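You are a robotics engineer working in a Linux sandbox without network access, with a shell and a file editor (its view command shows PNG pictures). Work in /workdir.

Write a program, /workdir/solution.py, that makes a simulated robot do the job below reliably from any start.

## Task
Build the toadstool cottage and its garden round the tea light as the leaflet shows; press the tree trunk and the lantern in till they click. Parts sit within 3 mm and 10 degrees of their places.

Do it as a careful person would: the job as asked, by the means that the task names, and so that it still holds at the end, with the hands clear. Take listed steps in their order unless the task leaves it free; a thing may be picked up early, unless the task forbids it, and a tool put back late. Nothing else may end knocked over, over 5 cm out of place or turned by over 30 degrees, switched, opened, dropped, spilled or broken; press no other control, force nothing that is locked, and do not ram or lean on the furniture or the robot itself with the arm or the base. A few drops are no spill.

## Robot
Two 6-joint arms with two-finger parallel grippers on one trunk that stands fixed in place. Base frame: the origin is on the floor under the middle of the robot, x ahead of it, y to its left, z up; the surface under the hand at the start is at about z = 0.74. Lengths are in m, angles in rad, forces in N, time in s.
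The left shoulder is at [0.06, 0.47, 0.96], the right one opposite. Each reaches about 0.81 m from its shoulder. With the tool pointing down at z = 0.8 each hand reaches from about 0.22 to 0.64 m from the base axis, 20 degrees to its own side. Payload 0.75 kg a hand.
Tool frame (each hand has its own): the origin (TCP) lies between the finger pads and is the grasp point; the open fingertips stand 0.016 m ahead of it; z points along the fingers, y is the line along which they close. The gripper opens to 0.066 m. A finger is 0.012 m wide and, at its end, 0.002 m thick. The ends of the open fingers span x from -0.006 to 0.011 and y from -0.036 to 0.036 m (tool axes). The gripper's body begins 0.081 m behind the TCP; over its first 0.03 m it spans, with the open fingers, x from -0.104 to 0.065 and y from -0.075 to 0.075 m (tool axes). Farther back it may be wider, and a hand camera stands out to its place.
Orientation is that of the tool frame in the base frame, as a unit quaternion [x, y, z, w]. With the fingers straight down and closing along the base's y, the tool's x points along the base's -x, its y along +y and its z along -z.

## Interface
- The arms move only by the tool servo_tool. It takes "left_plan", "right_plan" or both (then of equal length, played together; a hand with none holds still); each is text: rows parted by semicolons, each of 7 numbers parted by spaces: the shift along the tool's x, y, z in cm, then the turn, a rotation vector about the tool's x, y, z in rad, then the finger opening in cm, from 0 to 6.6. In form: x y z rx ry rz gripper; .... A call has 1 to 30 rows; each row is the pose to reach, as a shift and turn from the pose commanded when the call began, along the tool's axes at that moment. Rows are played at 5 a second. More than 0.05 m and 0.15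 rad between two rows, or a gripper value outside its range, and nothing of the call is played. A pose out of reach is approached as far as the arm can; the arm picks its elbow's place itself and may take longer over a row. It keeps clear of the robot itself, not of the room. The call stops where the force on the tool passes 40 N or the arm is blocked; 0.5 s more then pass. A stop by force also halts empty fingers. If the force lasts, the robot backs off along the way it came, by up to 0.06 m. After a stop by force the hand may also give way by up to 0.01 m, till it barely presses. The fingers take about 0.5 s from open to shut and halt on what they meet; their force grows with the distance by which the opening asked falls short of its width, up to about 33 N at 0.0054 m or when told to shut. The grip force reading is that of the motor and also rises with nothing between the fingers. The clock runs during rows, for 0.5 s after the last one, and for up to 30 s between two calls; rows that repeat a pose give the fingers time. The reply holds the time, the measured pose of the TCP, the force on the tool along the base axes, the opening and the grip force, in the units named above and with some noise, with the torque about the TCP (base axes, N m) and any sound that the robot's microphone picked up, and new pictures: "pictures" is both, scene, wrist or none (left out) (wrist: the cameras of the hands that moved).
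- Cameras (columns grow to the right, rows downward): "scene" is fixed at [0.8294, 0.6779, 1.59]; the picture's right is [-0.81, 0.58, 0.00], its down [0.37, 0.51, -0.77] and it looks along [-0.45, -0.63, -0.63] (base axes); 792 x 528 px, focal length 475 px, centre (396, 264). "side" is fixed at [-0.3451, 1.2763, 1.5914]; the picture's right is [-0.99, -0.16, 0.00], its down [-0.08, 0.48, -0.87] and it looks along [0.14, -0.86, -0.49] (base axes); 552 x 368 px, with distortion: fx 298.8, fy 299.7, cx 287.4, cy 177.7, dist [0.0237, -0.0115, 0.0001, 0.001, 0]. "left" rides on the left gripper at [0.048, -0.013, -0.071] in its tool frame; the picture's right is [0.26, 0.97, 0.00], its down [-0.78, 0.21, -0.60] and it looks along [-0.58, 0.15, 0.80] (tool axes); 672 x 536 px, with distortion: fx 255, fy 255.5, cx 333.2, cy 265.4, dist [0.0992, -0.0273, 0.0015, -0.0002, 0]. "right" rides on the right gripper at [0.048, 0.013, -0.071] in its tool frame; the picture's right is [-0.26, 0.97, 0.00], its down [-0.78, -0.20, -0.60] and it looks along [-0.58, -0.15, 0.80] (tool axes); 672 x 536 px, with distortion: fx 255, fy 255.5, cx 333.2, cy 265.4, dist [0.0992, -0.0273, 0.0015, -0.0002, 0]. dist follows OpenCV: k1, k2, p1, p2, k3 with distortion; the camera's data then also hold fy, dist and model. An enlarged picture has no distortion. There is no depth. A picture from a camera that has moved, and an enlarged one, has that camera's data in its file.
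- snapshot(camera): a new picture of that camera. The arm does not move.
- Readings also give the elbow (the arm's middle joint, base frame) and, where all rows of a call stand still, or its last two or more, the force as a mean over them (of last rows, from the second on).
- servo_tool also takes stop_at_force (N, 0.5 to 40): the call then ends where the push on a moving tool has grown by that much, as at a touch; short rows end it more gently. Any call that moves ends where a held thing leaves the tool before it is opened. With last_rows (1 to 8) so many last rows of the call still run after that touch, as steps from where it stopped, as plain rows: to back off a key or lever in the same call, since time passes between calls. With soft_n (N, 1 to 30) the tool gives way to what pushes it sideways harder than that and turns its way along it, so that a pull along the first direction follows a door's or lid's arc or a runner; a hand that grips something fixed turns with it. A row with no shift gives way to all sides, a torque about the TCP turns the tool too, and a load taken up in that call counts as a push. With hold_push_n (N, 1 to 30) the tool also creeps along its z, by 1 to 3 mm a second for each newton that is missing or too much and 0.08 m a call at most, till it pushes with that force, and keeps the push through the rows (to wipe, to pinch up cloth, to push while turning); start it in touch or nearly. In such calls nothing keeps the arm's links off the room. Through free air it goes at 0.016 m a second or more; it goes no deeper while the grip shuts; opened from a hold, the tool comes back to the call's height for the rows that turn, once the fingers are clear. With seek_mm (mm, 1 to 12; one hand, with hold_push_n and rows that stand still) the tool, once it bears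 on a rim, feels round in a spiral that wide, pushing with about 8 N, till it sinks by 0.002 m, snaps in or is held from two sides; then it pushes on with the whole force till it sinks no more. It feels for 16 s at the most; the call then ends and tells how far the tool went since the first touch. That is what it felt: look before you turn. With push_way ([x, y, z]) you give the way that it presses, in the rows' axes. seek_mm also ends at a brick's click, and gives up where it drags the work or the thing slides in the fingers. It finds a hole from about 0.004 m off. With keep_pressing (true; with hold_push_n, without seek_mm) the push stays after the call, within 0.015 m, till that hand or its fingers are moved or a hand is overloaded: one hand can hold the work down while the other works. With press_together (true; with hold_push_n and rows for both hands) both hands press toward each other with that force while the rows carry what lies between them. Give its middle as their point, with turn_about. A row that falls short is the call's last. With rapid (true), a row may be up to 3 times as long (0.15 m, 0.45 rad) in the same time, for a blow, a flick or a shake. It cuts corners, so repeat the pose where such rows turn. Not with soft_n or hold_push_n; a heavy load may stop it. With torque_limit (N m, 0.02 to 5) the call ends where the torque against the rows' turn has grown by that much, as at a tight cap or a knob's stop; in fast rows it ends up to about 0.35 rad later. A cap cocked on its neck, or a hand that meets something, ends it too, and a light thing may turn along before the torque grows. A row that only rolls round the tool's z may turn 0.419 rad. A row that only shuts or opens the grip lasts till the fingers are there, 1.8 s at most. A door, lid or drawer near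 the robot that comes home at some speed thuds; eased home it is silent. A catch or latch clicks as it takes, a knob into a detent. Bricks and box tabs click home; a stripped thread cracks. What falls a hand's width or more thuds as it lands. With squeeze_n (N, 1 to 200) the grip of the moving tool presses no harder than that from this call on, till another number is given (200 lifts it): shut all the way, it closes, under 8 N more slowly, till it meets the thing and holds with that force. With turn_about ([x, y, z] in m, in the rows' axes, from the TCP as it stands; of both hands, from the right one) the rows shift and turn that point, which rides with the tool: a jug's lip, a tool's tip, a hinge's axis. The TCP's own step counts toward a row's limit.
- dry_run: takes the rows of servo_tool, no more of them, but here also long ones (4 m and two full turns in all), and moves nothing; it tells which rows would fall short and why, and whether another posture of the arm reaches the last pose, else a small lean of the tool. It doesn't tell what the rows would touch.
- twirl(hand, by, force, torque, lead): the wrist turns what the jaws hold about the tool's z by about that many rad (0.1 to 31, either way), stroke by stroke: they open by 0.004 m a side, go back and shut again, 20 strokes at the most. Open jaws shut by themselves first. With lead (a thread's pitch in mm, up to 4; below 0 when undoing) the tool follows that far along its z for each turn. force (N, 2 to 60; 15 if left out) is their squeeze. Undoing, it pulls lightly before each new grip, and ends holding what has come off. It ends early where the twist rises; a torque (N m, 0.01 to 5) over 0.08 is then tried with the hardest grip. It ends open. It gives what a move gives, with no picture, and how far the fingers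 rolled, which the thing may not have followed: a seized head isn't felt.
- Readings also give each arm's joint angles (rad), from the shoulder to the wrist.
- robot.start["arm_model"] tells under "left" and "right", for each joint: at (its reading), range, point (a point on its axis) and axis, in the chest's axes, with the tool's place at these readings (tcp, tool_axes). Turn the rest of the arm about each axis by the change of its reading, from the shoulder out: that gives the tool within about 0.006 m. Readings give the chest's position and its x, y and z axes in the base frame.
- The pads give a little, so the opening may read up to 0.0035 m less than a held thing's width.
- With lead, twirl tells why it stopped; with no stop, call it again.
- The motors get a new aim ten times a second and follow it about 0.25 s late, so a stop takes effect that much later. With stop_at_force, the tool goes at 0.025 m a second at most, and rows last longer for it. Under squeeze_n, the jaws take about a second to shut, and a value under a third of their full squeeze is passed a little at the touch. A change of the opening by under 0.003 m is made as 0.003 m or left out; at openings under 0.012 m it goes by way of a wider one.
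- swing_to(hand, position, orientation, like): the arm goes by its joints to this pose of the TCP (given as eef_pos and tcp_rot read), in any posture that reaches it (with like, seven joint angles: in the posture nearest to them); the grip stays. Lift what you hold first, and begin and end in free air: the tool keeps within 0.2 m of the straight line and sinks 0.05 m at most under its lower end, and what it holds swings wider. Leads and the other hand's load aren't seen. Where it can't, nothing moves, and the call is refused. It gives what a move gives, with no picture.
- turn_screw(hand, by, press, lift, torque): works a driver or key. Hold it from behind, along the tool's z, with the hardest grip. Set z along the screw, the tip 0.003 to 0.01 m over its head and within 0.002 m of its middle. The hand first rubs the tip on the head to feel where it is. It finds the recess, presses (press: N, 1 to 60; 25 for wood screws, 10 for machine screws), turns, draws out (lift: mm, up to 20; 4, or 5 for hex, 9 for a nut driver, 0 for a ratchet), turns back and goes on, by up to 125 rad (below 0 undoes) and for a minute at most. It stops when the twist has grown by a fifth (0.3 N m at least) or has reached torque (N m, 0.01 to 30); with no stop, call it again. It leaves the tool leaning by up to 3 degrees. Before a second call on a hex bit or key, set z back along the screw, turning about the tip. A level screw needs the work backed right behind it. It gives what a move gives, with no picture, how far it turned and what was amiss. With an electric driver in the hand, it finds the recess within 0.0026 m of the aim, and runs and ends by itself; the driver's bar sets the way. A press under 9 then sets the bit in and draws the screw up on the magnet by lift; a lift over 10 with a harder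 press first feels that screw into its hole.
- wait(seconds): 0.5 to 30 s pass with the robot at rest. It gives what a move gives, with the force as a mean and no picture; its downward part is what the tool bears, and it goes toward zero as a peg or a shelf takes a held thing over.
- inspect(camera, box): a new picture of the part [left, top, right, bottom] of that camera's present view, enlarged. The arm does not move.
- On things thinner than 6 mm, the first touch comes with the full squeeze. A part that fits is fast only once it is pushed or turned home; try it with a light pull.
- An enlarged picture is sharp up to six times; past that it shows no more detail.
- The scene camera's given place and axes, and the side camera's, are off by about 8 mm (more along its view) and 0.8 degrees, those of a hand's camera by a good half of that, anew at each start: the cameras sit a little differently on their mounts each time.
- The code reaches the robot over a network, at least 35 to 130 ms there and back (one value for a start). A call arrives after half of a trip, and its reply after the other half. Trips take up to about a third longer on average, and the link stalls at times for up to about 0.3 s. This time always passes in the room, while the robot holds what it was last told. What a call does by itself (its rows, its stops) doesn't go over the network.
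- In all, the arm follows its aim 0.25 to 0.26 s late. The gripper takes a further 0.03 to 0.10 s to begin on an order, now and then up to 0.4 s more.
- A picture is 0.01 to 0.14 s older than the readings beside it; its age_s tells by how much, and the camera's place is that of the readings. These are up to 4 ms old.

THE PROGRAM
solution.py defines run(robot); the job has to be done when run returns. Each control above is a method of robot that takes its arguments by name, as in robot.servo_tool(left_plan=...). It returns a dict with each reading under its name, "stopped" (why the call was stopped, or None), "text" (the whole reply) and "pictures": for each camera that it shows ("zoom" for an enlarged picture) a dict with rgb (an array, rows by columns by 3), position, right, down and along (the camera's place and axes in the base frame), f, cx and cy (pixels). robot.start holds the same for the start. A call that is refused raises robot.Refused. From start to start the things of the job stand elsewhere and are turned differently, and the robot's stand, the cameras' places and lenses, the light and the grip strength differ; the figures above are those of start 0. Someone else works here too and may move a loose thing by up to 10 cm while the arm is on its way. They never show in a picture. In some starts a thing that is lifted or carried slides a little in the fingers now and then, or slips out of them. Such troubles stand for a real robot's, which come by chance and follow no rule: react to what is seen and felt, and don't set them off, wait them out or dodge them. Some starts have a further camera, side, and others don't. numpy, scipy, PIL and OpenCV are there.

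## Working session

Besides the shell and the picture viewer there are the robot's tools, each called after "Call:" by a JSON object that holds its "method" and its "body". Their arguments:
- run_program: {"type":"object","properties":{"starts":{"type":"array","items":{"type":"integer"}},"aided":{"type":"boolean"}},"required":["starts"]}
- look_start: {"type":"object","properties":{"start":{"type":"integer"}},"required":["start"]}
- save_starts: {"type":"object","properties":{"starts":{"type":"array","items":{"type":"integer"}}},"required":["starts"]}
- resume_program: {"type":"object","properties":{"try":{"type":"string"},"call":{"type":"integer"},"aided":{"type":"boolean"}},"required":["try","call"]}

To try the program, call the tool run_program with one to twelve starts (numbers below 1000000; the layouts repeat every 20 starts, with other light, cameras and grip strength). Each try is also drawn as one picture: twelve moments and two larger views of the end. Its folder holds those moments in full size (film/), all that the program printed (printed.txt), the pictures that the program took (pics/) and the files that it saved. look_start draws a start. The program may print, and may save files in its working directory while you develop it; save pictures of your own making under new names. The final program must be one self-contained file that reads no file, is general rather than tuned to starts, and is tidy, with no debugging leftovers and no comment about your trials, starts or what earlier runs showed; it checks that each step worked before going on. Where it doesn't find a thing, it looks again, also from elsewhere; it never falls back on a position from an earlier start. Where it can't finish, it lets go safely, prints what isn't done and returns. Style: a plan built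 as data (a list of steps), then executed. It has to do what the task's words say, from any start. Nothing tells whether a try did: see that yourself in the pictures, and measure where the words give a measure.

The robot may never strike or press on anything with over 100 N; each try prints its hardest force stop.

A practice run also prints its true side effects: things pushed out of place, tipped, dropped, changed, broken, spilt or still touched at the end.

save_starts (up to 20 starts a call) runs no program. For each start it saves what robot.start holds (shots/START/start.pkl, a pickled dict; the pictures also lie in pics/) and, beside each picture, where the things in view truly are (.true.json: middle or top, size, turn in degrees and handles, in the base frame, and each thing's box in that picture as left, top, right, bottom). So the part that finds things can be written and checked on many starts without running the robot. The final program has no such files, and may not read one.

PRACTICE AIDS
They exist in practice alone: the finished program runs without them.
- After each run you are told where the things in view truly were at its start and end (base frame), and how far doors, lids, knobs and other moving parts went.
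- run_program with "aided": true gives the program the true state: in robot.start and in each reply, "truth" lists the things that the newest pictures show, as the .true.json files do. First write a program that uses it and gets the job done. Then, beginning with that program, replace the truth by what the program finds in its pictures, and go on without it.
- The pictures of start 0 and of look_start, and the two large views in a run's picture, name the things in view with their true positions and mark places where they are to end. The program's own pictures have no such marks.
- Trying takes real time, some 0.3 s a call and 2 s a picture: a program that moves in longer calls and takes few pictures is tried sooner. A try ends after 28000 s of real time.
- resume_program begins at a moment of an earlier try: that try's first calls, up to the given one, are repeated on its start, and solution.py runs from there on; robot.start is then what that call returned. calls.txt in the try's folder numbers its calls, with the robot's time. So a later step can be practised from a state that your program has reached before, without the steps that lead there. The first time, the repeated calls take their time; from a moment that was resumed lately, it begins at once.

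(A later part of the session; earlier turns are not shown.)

```bash
cd /workdir && ls && ls src dev && wc -l src/* && cat dev/go && cat dev/x_debug.py
```

```text
dev
pics
runs
shots
solution.py
src
start0
dev:
V.pkl
aims.py
ba.pkl
col.pkl
colstats.py
cover.py
dims.py
dims2.py
ed.py
fingers.py
go
lib.py
locshots.py
logs.py
mk.py
mont.py
ms.py
off.py
par
py
rep.py
rm.py
shots.pkl
showv.py
st.py
sv.py
t_cal.py
t_find.py
t_fit.py
t_lag.py
t_plan.py
t_rand.py
t_re.py
t_watch.py
tile.py
top.py
w_1.pkl
w_12.pkl
w_15.pkl
w_2.pkl
w_4.pkl
w_5.pkl
w_6.pkl
w_8.pkl
x_common.py
x_debug.py
x_grid.py
x_log.py

src:
a_geom.py
b_shape.py
c_view.py
d_parts.py
e_fit.py
f_kinematics.py
g_hand.py
h_arm.py
i_world.py
j_plan.py
k_crew.py
l_work.py
    94 src/a_geom.py
   188 src/b_shape.py
   163 src/c_view.py
   188 src/d_parts.py
   147 src/e_fit.py
   172 src/f_kinematics.py
    26 src/g_hand.py
   265 src/h_arm.py
   280 src/i_world.py
   261 src/j_plan.py
   210 src/k_crew.py
   404 src/l_work.py
  2398 total
#!/bin/bash
# go [run k [until]] : debug build; with run and k it resumes there
cd /workdir
if [ -n "$2" ]; then
  dev/py -c "
import pickle,re
st=pickle.load(open('runs/$1/state%02d.pkl'%$2,'rb')); c=st.get('call')
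try: off=int(open('runs/$1/offset').read())
except: off=0
print('resume $1 at call',c and c+off)
open('/tmp/res.py','w').write('RESUME=(\"$1\",$2); UNTIL=${3:-99}; open(\"offset\",\"w\").write(\"%s\")\n'%((c or ${CALL:-0})+off))"
else echo "UNTIL=${1:-99}" > /tmp/res.py; fi
dev/py dev/mk.py dev/x_debug.py /tmp/res.py

import traceback, os, copy, sys
DBG=dict(n=0,robot=None,t0=time.time())
def P(*a): print(f"[{DBG['robot'].n-1}]",*a,flush=True)
def mmdeg(d): return 'd(%5.1f %5.1f %5.1f)mm (%5.1f %5.1f %5.1f)deg'%(*(d[3:]*1e3),*(d[:3]/DEG))
def overlay(view,bodies,others,label):
    im=view.rgb[:,:,::-1].copy()
    for b in bodies:
        e=find_edges(view,b,1e-3,others)
        if e is not None:
            for p,s,ql in zip(view.project(e.points),e.support,e.quality):
                cv2.circle(im,tuple(np.int32(p*8)),11,(0,255,0) if s>0.5 else (0,200,255) if s>0.25 else (0,0,255) if ql>0.25 else (255,0,255),-1,cv2.LINE_AA,3)
    im=cv2.resize(im,(504,402),interpolation=cv2.INTER_AREA); cv2.putText(im,label,(5,20),0,0.6,(0,0,255),2); return im
def wrap(cls,name):
    def deco(f):
        old=getattr(cls,name); setattr(cls,name,lambda s,*a,**k:f(old,s,*a,**k))
    return deco
@wrap(Crew,'measure')
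def _(old,s,thing,views,*a,**k):
    T0=thing.T.copy(); fit=None
    try: fit=old(s,thing,views,*a,**k)
    finally:
        DBG['n']+=1; n=DBG['n']; others=s.world.screens(thing.centre,[thing])
        zs=[v for v in views if v.lens is None][-2:] if thing.name!='base' else views[-4:][::2]
        zs=zs if len(zs)>1 else views[-2:]
        if fit: P(f'  m{n} {thing.name} s={fit.score:.2f} n={fit.count}',mmdeg(difference(thing.T,T0)),'doubt %.2f'%(doubt_of(fit.information)*1e3)) if thing.host is None and thing.name!='base' or fit.score<0.6 or norm(difference(thing.T,T0)[3:])>0.4e-3 else 0
        else: P(f'  m{n} {thing.name} FAILED')
        cv2.imwrite(f'm{n:03d}.jpg',np.hstack([overlay(v,[thing],others,f'm{n} {thing.name}') for v in zs]),[1,85])
        note(DBG['robot'],'measure',n=n,name=thing.name,T0=T0,T=thing.T,views=[(v.T,getattr(v,'call',None)) for v in views],world=[(t.name,t.T) for t in s.world.things],screens=[[(b.shape is FINGER,b.shape is PALM,b.T) for b in v.screens] for v in views],balance=[v.balance for v in views])
    return fit
@wrap(Crew,'anchor')
def _(old,s,views,thing):
    T0=views[0].T; old(s,views,thing); d=apply(views[0].T@inverse(T0),thing.centre)-thing.centre; d=d@T0[:3,:3]
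    if norm(d[:2])>0.25e-3: P('    anchor',d*1e3)
@wrap(Fitting,'sight')
def _(old,s):
    old(s); d=difference(s.part.T,s.goal); P('    height %.1f aside %.2f turn %.1f'%(s.height*1e3,norm(sideways(d[3:],s.axis))*1e3,norm(d[:3])/DEG))
@wrap(Arm,'press')
def _(old,s,force,point):
    p0=apply(s.tool,PAD); old(s,force,point); P('  press',force,'F',s.force,'M',s.torque,'moved',(apply(s.tool,PAD)-p0)*1e3,'lag',(s.aim-s.angles+sag(s.angles))*1e3)
@wrap(Arm,'correct')
def _(old,s,*a):
    DBG['corr']=DBG.get('corr',0)+1; old(s,*a)
@wrap(Arm,'settle')
def _(old,s,step,point,axis,tol):
    DBG['corr']=0; local=apply(inverse(s.tool),point); old(s,step,point,axis,tol); P('  settle',s.side,mmdeg(step),'x%d'%DBG['corr'],'left',(point+step[3:]-apply(s.tool,local))*1e3)
@wrap(Arm,'slide')
def _(old,s,shift,point,*a,**k):
    local=apply(inverse(s.tool),point); old(s,shift,point,*a,**k); P('  slide',s.side,shift*1e3,'short',(point+shift-apply(s.tool,local))*1e3,'F',s.force)
@wrap(Arm,'play')
def _(old,s,aims,span=None,**k):
    try: old(s,aims,span,**k)
    finally:
        extra={a:b for a,b in s.reply.items() if 'sound' in a or 'heard' in a}
        lines=[l for l in s.reply['text'].splitlines() if not l.startswith(('clock','left_','right_','chest','stops so far','left j','right j'))]
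        if lines or extra: P('  TEXT',lines,extra)
    if span is not None and span==0: P('  fingers',s.side,'span %.1f opening %.1f'%(span*1e3,s.opening*1e3),'grip',s.reply[s.side+'_gripper_force'])
@wrap(Arm,'look')
def _(old,s):
    v=old(s)
    if len(s.calibration.samples)>11 and (not v.sighting or not v.sighting.placed): P('  look',s.side,'NO GRID' if not v.sighting else 'unplaced')
    return v
@wrap(View,'__init__')
def _(old,s,picture,T):
    old(s,picture,T); s.call=picture.get('call')
@wrap(Handler,'grasp')
def _(old,s,arm,thing,hold,*more):
    P('PICK',thing.name,arm.side,thing.centre*1e3,'tilt %.0f'%np.degrees(np.arccos(min(1,-hold.tool[2,2]))),'w %.1f open %.1f'%(hold.width*1e3,hold.opening*1e3),'q',arm.calibration.angles(hold.tool))
    try: old(s,arm,thing,hold,*more)
    except Surprise as e: P('SURPRISE',e); raise
    P('  held',mmdeg(difference(arm.grip,inverse(hold.tool)@hold.pose.T@pose(inverse(hold.pose.T)[:3,:3]@hold.pose.T[:3,:3]))) if thing.kind.turns==1 else '', 'pad in thing',apply(inverse(arm.grip),PAD)*1e3)
@wrap(Handler,'hold_for')
def _(old,s,arm,poses):
    h=old(s,arm,poses); P('PLACE',arm.held.name,h.pose.T[:3,3]*1e3,'tilt %.0f drop %.0f open %.1f'%(np.degrees(np.arccos(min(1,-h.tool[2,2]))),h.pose.drop*1e3,h.opening*1e3),'q',arm.calibration.angles(h.tool)); return h
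def state_of(b):
    things=b.world.things
    st=DBG['robot'].start; first={k:v for k,v in st.items() if k!='pictures'}|dict(pictures={c:{a:v for a,v in p.items() if a!='rgb'} for c,p in st['pictures'].items()})
    return dict(first=first,call=DBG['robot'].last_move,things=[(t.name,t.T,things.index(t.host) if t.host else None) for t in things],seats=[t.seat for t in things],mat=b.world.mat,leaflets=[x.shape.points for x in b.world.leaflets],
        arms=[dict(aim=a.aim,aim_known=a.aim_known,pull=a.pull,span=a.span,mat_colours=a.mat_colours,cal=a.calibration.__dict__|dict(samples=[x.__dict__ for x in a.calibration.samples])) for a in b.arms])
def restore(b,st):
    b.world=World(st['mat'],[Body(Shape([solid('white',p/MM)]),np.eye(4)) for p in st['leaflets']]); b.world.things=[Thing(n,T) for n,T,_ in st['things']]
    for t,(_,_,h) in zip(b.world.things,st['things']): t.host=None if h is None else b.world.things[h]
    for k,t in enumerate(b.world.things): t.seat=st['seats'][k] if 'seats' in st else inverse(t.host.T)@t.T if t.host else None
    for a,d in zip(b.arms,st['arms']):
        cal=d.pop('cal'); a.__dict__.update(d); a.calibration.__dict__.update(cal); a.calibration.samples=[Sighting(**x) for x in cal['samples']]
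@wrap(Builder,'build')
def _(old,s,step):
    before=[t for t in s.world.things if t.host]; k=len(before)
    if not os.path.exists(f'state{k:02d}.pkl') or k==0: pickle.dump(state_of(s),open(f'state{k:02d}.pkl','wb'))
    P('=====',k,step.part,'real %.0f'%(time.time()-DBG['t0']),'clock',max(a.reply['clock'] for a in s.arms)); old(s,step)
    pickle.dump(state_of(s),open(f'state{k+1:02d}.pkl','wb'))
@wrap(World,'join')
def _(old,s,t,host,seats):
    d=min((difference(inverse(host.T)@t.T,t.kind.nearest(T,inverse(host.T)@t.T)) for T in seats),key=lambda d:norm(d[3:])); P('SEATED',t.name,mmdeg(d)); old(s,t,host,seats)
_print=print
def print(*a,**k):
    _print(*a,**k)
    if a and str(a[0]).startswith('Looking') and not isinstance(sys.exc_info()[1],Mishap): _print('Error',traceback.format_exc()[-1500:])
@wrap(World,'update')
def _(old,s,*a):
    T0={t:t.T for t in s.things}; old(s,*a)
    P('CONFIRM',DBG.pop('conf',[]))
    P('SURVEY new:',[(t.name,np.round(t.centre*1e3).tolist()) for t in s.things if t not in T0] if T0 else len(s.things),'lack',[k for k in KINDS if len(s.named(k))<KINDS[k].count],'moved',[(t.name,round(float(norm(t.T[:3,3]-T0[t][:3,3]))*1e3,1)) for t in s.things if t in T0 and norm(t.T[:3,3]-T0[t][:3,3])>1.5e-3])
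@wrap(Builder,'recover')
def _(old,s):
    if DBG.get('skip'): DBG['skip']-=1
    else: old(s)
@wrap(Crew,'survey')
def _(old,s):
    if DBG.get('skip'): DBG['skip']-=1; return
    DBG['rounds']=DBG.get('rounds',0)+1
    if DBG['rounds']>MAXROUNDS: raise RuntimeError('too many rounds')
    old(s)
_fb=fit_body
@wrap(World,'confirm')
def _(old,s,thing,views):
    global fit_body
    T0=thing.T; got=[]
    fit_body=lambda *a,**k:(got.append(_fb(*a,**k)),got[-1])[1]
    try: r=old(s,thing,views)
    finally: fit_body=_fb
    if thing.host or not r: DBG.setdefault('conf',[]).append('%s %.2f/%d %.1f'%(thing.name,got[0].score,got[0].count,norm(got[0].T[:3,3]-T0[:3,3])*1e3))
    return r
MAXROUNDS=8
_run=run
RESUME=None; UNTIL=99
def run(robot):
    DBG['robot']=robot=Logged(robot)
    try:
        if RESUME is None and UNTIL==99: _run(robot)
        else:
            if RESUME:
                first=pickle.load(open(f'/workdir/runs/{RESUME[0]}/state{RESUME[1]:02d}.pkl','rb')).get('first') or pickle.load(open(f'/workdir/runs/{RESUME[0]}/log.pkl','rb'))[3]
                for c,p in first['pictures'].items(): p['rgb']=np.zeros((536,672,3),'u1')
                now=robot.start; robot.start=first; b=Builder(robot)
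                for a in b.arms: a.read(now)
                restore(b,pickle.load(open(f'/workdir/runs/{RESUME[0]}/state{RESUME[1]:02d}.pkl','rb'))); b.surveys=1
            else: b=Builder(robot)
            if RESUME: DBG['skip']=2
            b.work(PLAN[:UNTIL]); P('UNDONE',[st.part for st in PLAN if b.lacking(st)])
    except Exception as e: print(''.join(l for l in traceback.format_tb(e.__traceback__) if 'in _\n' not in l and 'lambda' not in l and 'in run' not in l).replace('~','').replace('^',''),repr(e))
    P('END real %.0f'%(time.time()-DBG['t0']))
    print(' '*1500+'.')
```

```bash
cd /workdir && cat src/l_work.py
```

```text
# ---------------------------------------------------------------- taking and placing

SQUEEZE, FULL_SQUEEZE, CLICK_FORCE = 20, 200, 31
# How far a thing may be turned and shifted from where it is expected.
UNSEEN, IN_HAND, STEADY = (15 * DEG, 2 * MM), (6 * DEG, 2 * MM), (0.7 * DEG, 0.7 * MM)
SEATED = 12 * DEG, 2.5 * MM
HOVER = 4.5 * MM        # how far over the mouth of its seat a part is lined up
UNCLICKED = 0.7 * MM    # a part that has not clicked stands higher than this over its seat
# The leeways to plan with, and whether a part may be moved with no plan for the rest of its way.
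ATTEMPTS = [(0.0, False), *product((0.3, 0.6, 0.9), (False, True))]
ROUNDS = 24


class Surprise(Mishap):
    """A closer look has shown a thing to lie otherwise than it was planned for."""


class Handler(Crew):
    def study(self, arm, thing, hold, doubt):
        """Adds a close look to what is known of a loose thing."""
        views = self.look(arm, corners(thing))
        self.measure(thing, views, doubt, thing.views)
        thing.views = thing.views[-6:] + views[1:]
        if thing.strays(hold.pose.T, 7 * DEG, 3 * MM):
            raise Surprise(f"the {thing.name} lies otherwise than it seemed")

    def line_up(self, arm, goal, axis):
        """Brings the point between the fingertips to the goal, as the camera sees it; gives where it has got to."""
        for attempt in range(6):
            pad = arm.view.tool @ pose(p=PAD)
            step = difference(goal, pad)
            step[:3] *= norm(step[:3]) > (1.5 + 0.5 * attempt) * DEG
            if not step[:3].any() and norm(sideways(step[3:], axis)) < (0.9 + 0.15 * attempt) * MM and norm(step[3:]) < 5 * MM:
                return pad[:3, 3]
            arm.settle(step, pad[:3, 3], axis, 0.7 * MM)
            arm.look()
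        raise Mishap(f"the {arm.side} hand can't be lined up")

    def grasp(self, arm, thing, hold, squeeze=SQUEEZE):
        """Looks at a thing from two sides, and shuts the fingers on it."""
        grasp, axis = inverse(thing.T) @ hold.tool, hold.pose.axis
        rise = axis * ((corners(thing) @ axis).max() - (corners(*fingers(hold.tool, hold.opening)) @ axis).min() + 6 * MM)
        self.park(self.other(arm))
        self.watch(arm, thing, arm.foresee(shifted(hold.tool, rise)))
        self.study(arm, thing, hold, UNSEEN)
        self.travel(arm, shifted(thing.T @ grasp, rise + 2 * MM * axis), axis, span=hold.opening, pictures="wrist")
        self.study(arm, thing, hold, UNSEEN)
        lead = np.zeros(3)
        for attempt in range(5):
            goal = shifted(thing.T @ grasp @ pose(p=PAD), lead)
            pad = self.line_up(arm, shifted(goal, rise), axis)
            arm.slide(goal[:3, 3] - pad, pad, 4 * MM, pictures="wrist")
            self.measure(thing, self.look(arm, corners(thing)), (1 * DEG, 0.7 * MM))
            miss = apply(thing.T @ grasp, PAD) - apply(arm.view.tool, PAD)
            if norm(miss) < (2 + 0.3 * attempt) * MM:
                break
            lead += np.clip(0.6 * miss, -1.5 * MM, 1.5 * MM)
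            arm.slide(rise, pad, 4 * MM, pictures="wrist")
            arm.look()
        else:
            raise Mishap(f"the fingers don't get round the {thing.name}")
        grip, thing.views = inverse(arm.view.tool) @ thing.T, []
        arm.play([arm.aim] * 3, span=0, squeeze_n=squeeze)
        if not -4.5 * MM < arm.opening - hold.width < 3 * MM:
            arm.play([arm.aim] * 3, span=hold.opening)
            raise Mishap(f"the fingers have not closed on the {thing.name}")
        arm.held, arm.grip, arm.width = thing, grip, arm.opening

    def lift(self, arm, axis):
        arm.slide(axis * 35 * MM, arm.held.centre, 4 * MM, pictures="wrist")
        self.check_grip(arm, self.look(arm, corners(arm.held)), (3 * DEG, 1.5 * MM))

    def check_grip(self, arm, views, doubt=IN_HAND):
        arm.held.T = arm.view.tool @ arm.grip
        self.measure(arm.held, views, doubt)
        arm.grip = inverse(arm.view.tool) @ arm.held.T

    def hold_for(self, arm, poses):
        """How the hand can bring what it holds to one of these poses."""
        grasps = Grasps(arm.held.shape, [(inverse(arm.grip), min(arm.opening + 1.5 * MM, WIDE_OPEN - 8 * MM), 0.0)])
        grasps.fitting[0] = True
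        leg = best_leg([Station(self.world, arm, arm.held, grasps, poses, leeway=1.0)])
        if not leg.holds:
            raise NoWay(f"the {arm.held.name} can't be put there as it is held")
        return leg.holds[0]

    def let_go(self, arm, hold):
        thing, arm.held = arm.held, None
        arm.play([arm.aim] * 3, span=hold.opening)
        arm.slide(hold.pose.axis * 25 * MM, thing.centre, 4 * MM, pictures="wrist")

    def put_down(self, arm, poses=()):
        """Puts what the arm holds on the mat: at one of these poses if it can, else in any way."""
        thing = arm.held
        as_held = layovers(self.world, thing, [tuple(-thing.T[2, :3]), tuple(arm.grip[2, :3])], 8 * MM, 7.0)
        others = [replace(entry, cost=entry.cost + 10) for entry in sum(resting_poses(self.world, thing), as_held)]
        hold = self.hold_for(arm, [*poses, *others])
        self.park(self.other(arm))
        self.travel(arm, shifted(hold.tool, 10 * MM * UP), pictures="wrist")
        with suppress(Mishap):
            self.check_grip(arm, self.look(arm, corners(thing)))
        lowest = corners(thing, *fingers(arm.tool, arm.opening))[:, 2].min()
        arm.slide(-UP * (lowest + 1 * MM), thing.centre)
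        self.let_go(arm, hold)
        thing.T, thing.moves = thing.kind.settled(thing.T), thing.moves + 1


class Fitting:
    """Brings the part in an arm's hand into its seat, while the other arm's camera watches."""

    def __init__(self, crew, arm, step, hold):
        self.crew, self.arm, self.step, self.hold = crew, arm, step, hold
        self.part, self.host = arm.held, crew.world.named(step.host)[0]
        self.seat, self.planned = inverse(self.host.T) @ hold.pose.T, arm.grip
        for listener in crew.arms:
            listener.heard = ""

    @property
    def goal(self):
        return self.part.kind.nearest(self.host.T @ self.seat, self.part.T)

    @property
    def axis(self):
        return self.goal[:3, 2]

    @property
    def foot(self):
        return self.part.T[:3, 3]

    @property
    def height(self):
        return (self.foot - self.goal[:3, 3]) @ self.axis

    @property
    def aside(self):
        return norm(sideways(self.foot - self.goal[:3, 3], self.axis))

    @property
    def entered(self):
        return self.height < self.step.depth - 2 * MM and self.aside < 2.5 * MM

    @property
    def clicked(self):
        return any(sound in arm.heard for arm in self.crew.arms for sound in ("snap", "click"))

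    def sight(self):
        """Measures the part from both hands, against its host or, where that is hidden, against what carries the host."""
        crew, points, landmark = self.crew, corners(self.part, Body(self.part.shape, self.goal)), self.host
        own, other = crew.look(self.arm, points), crew.look(crew.other(self.arm), points)
        while landmark.host and not crew.world.in_sight(landmark, own + other):
            landmark = landmark.host
        if landmark.host:
            landmark.straighten()
        crew.measure(landmark, own + other, STEADY)
        crew.anchor(own, landmark)
        crew.anchor(other, landmark)
        if self.arm.held:
            crew.check_grip(self.arm, own + other)
        else:
            crew.measure(self.part, own + other, IN_HAND)

    def arrive(self):
        crew, arm, hold = self.crew, self.arm, self.hold
        crew.park(crew.other(arm))
        if not self.entered:
            crew.travel(arm, shifted(hold.tool, self.axis * (hold.pose.run + HOVER + 4 * MM)), self.axis)
        swept = [body for rise in (0, hold.pose.run + 30 * MM) for body in hand(shifted(hold.tool, self.axis * rise), hold.opening)]
        crew.watch(crew.other(arm), self.part, arm.foresee(arm.tool), swept)
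        self.sight()

    def dip(self):
        """Lowers the part a little way into the mouth of its seat, unless it meets the rim."""
        for _ in range(2):
            self.arm.slide(self.axis * (self.step.depth - 4.5 * MM - self.height), self.foot, pictures="wrist")
            self.sight()
            if self.entered or self.height > self.step.depth - 0.8 * MM:
                return

    def enter(self):
        """Lines the part up over the mouth of its seat and lowers it, till it has gone in."""
        arm, depth, failures = self.arm, self.step.depth, 0
        for attempt in range(14):
            if self.entered:
                return
            if self.part.strays(arm.view.tool @ self.planned, 9 * DEG, 3 * MM):
                raise Mishap(f"the {self.part.name} has shifted in the fingers")
            miss = difference(shifted(self.goal, self.axis * (depth + HOVER)), self.part.T)
            miss[:3] *= norm(miss[:3]) > (1.5 + 0.25 * attempt) * DEG
            if miss[:3].any() or self.aside > (0.6 + 0.05 * attempt) * MM or self.height < depth + 0.7 * MM:
                dither = sideways(self.crew.random.normal(size=3), self.axis) * min(failures * 0.15, 0.5) * MM
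                arm.settle(miss + np.r_[0, 0, 0, dither], self.foot, self.axis, 0.45 * MM)
            else:
                over = arm.aim
                self.dip()
                if self.entered:
                    return
                arm.slide(self.axis * (depth + HOVER - self.height), self.foot)
                arm.play(arm.approach(over, self.axis))
                failures += 1
            self.sight()
        raise Mishap(f"the {self.part.name} doesn't go into its seat")

    def push(self, most):
        """Presses along the axis with a growing force, till there is a click, the fingers slip or the force is reached."""
        arm, lag = self.arm, self.arm.aim - self.arm.angles
        bearing = room(fingers(shifted(arm.tool, -5 * MM * self.axis), arm.opening + 3.5 * MM), [self.part], MM) < 0
        lowest = apply(arm.tool, PAD) @ self.axis - max(self.height, 0) - (7 * MM if bearing else 1.5 * MM)
        for force in np.linspace(0, most, int(most / 3) + 2)[1:]:
            if not self.clicked and apply(arm.tool, PAD) @ self.axis > lowest:
                arm.press(-self.axis * force, self.foot)
        arm.play([*eased([arm.aim, arm.angles + lag]), arm.angles + lag])

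    def lower(self):
        """Takes the part down as far as the fingers may go."""
        drop = self.hold.pose.drop
        if self.height > drop + 0.5 * MM:
            self.arm.slide(self.axis * (drop - 1.5 * MM - self.height), self.foot, pictures="wrist")
            self.sight()
        if self.step.click:
            self.push(CLICK_FORCE)
        elif self.height > drop + 1.5 * MM:
            self.push(8)

    def poke(self):
        """Presses on a part that has stuck on its way, with the fingers closed so far that they bear on its top."""
        arm, span = self.arm, max(self.hold.width - 8 * MM, 0)
        rises = np.arange(-25, 30) * MM
        clear = [room(fingers(shifted(arm.tool, self.axis * rise), span), [self.part], MM) > 0 for rise in rises]
        touch = rises[max((k for k, free in enumerate(clear) if not free), default=0)]
        arm.slide(self.axis * max(touch + 4 * MM, 0), self.foot)
        arm.play([arm.aim] * 3, span=span)
        arm.slide(self.axis * (min(touch, -4 * MM) - min(self.height, self.hold.pose.drop)), self.foot)
        self.push(6)
        arm.slide(self.axis * 20 * MM, self.foot, 4 * MM, pictures="wrist")
        self.sight()

    def check(self):
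        """Looks whether the part that has been let go sits in its seat, and helps it down if it has stuck."""
        part, held_at = self.part, self.part.T
        try:
            part.T = self.goal
            self.sight()
        except Mishap:
            part.T = held_at
            self.sight()
        if self.step.click and not self.clicked and self.height > UNCLICKED:
            raise Mishap(f"the {part.name} has not clicked")
        if part.strays(self.goal, *SEATED) and self.entered and self.height > 0:
            self.poke()
        if part.strays(self.goal, *SEATED):
            raise Mishap(f"the {part.name} is not in its seat")
        self.crew.world.join(part, self.host, self.step.seats)

    def run(self):
        try:
            self.arrive()
            self.enter()
        except Mishap:
            if self.step.click and self.entered:
                self.crew.let_go(self.arm, self.hold)
            elif -HOVER < self.height < self.step.depth + 2 * HOVER and self.aside < 15 * MM:
                with suppress(Mishap):
                    self.arm.slide(self.axis * (max(self.step.depth - self.height, 0) + 12 * MM), self.foot, 4 * MM)
            raise
        try:
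            self.lower()
        finally:
            self.crew.let_go(self.arm, self.hold)
        self.check()


class Builder(Handler):
    def host_of(self, step):
        """The thing that takes the step's parts, if it is ready for them."""
        return next((thing for thing in self.world.named(step.host) if thing.host or thing.name == "base"), None)

    def loose(self, step):
        return [part for part in self.world.named(step.part) if not part.host]

    def lacking(self, step):
        return len(step.seats) - sum(bool(part.host) for part in self.world.named(step.part))

    def vacancies(self, step):
        if not self.host_of(step):
            raise Mishap(f"the {step.host} has not been found")
        taken = [part.T[:3, 3] for part in self.world.named(step.part) if part.host]
        return [T for T in self.host_of(step).T @ step.seats if all(norm(place - T[:3, 3]) > 8 * MM for place in taken)]

    def take_stock(self, plan):
        """Counts as built what is found to sit in its seat, unless it has to click."""
        for step in plan:
            for part in self.loose(step) if self.host_of(step) and not step.click else ():
                if not all(part.strays(T, *SEATED) for T in self.vacancies(step)):
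                    self.world.join(part, self.host_of(step), step.seats)

    def is_lodged(self, part, step):
        """Whether a loose part sticks in one of the step's seats."""
        feet = [apply(inverse(T), part.T[:3, 3]) for T in self.vacancies(step) if angle_between(T[:3, 2], part.T[:3, 2]) < 20 * DEG]
        return any(norm(foot[:2]) < 2.5 * MM and -3 * MM < foot[2] < step.depth - 2 * MM for foot in feet)

    def start_of(self, part, step):
        return Pose(part.T, part.T[:3, 2] if self.is_lodged(part, step) else UP)

    def choose(self, step, poses):
        """A loose part of the step, and the leg that takes it to one of the poses or on the way there."""
        loose = sorted(self.loose(step), key=lambda part: (not self.is_lodged(part, step), -abs(part.centre[1])))
        for (leeway, by_stages), part in product(ATTEMPTS, loose):
            if by_stages and part.moves > 2 * leeway and leeway < 0.9:
                continue
            start, leeway = self.start_of(part, step), max(leeway, 0.3 * min(part.moves, 2))
            if by_stages:
                places = [replace(entry, cost=entry.cost + 2 * part.moves * self.random.random())
                          for entry in sum(resting_poses(self.world, part), [])]
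                leg = direct_leg(self.world, self.arms, part, [[start], places], leeway)
            elif step.click and self.is_lodged(part, step):
                leg = direct_leg(self.world, self.arms, part, [[start], poses], leeway, firm=leeway < 0.9)
            else:
                leg = first_leg(self.world, self.arms, part, start, poses, leeway)
            if leg.holds:
                return part, leg
        raise Mishap(f"there is no way to take the {step.part} to its place" if loose else f"the {step.part} has not been found")

    def fetch(self, step, poses):
        """Takes a loose part of the step into a hand that can bring it to one of the poses, and gives that arm."""
        for _ in range(6):
            part, leg = self.choose(step, poses)
            arm, (start, end) = leg.arm, leg.holds
            with suppress(Surprise):
                self.grasp(arm, part, start, FULL_SQUEEZE if step.click else SQUEEZE)
                if step.click and self.is_lodged(part, step):
                    return arm
                self.lift(arm, start.pose.axis)
                if end.pose.final:
                    return arm
                self.put_down(arm, [end.pose])
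        raise Mishap(f"the {step.part} can't be taken in the right way")

    def gather(self, plan):
        """Moves those parts to freer places that the growing cottage would shut off."""
        future = World(self.world.mat, self.world.leaflets)
        future.things = list(self.world.things)
        for step in plan:
            for part in self.loose(step):
                start = [Pose(part.T, UP)]
                later = direct_leg(future, self.arms, part, [start], 0.0).cost
                if later > 3 and later > 2.5 + direct_leg(self.world, self.arms, part, [start], 0.5).cost:
                    leg = direct_leg(self.world, self.arms, part, [start, sum(resting_poses(self.world, part), [])], 0.5)
                    if leg.holds and part.moves < 2:
                        self.grasp(leg.arm, part, leg.holds[0])
                        self.lift(leg.arm, UP)
                        self.put_down(leg.arm, [leg.holds[1].pose])
            if future.named(step.host):
                future.things += [Thing(step.part, T) for T in future.named(step.host)[-1].T @ step.seats]

    def build(self, step):
        """Puts one more of the step's parts in."""
        poses = seat_poses(step, self.vacancies(step))
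        arm = self.fetch(step, poses)
        for tries_left in (3, 2, 1, 0):
            try:
                return Fitting(self, arm, step, self.hold_for(arm, poses)).run()
            except Mishap as mishap:
                if not (tries_left and arm.holds) or isinstance(mishap, NoWay):
                    raise
                print(f"Once more, as {mishap}.")

    def recover(self):
        """Gets both hands empty and clear."""
        for arm in self.arms:
            if arm.holds:
                self.put_down(arm)
            arm.held = None
        for arm in sorted(self.arms, key=lambda arm: -arm.tool[2, 3]):
            try:
                self.park(arm)
            except NoWay:
                arm.swing(REST)

    def work(self, plan):
        """Looks over the mat and builds what is lacking, till a look shows that nothing is."""
        for _ in range(ROUNDS):
            try:
                self.recover()
                self.survey()
                self.take_stock(plan)
                if not any(map(self.lacking, plan)):
                    return
                self.gather(plan)
                for step in plan:
                    while self.lacking(step):
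                        self.build(step)
            except (Mishap, ValueError) as mishap:
                print(f"Looking anew, as {mishap}.")
        with suppress(Mishap):
            self.recover()


def run(robot):
    builder = Builder(robot)
    builder.work(PLAN)
    undone = [step.part for step in PLAN if builder.lacking(step)]
    print(f"Not done: {', '.join(undone)}." if undone else "The cottage and its garden are built.")
```

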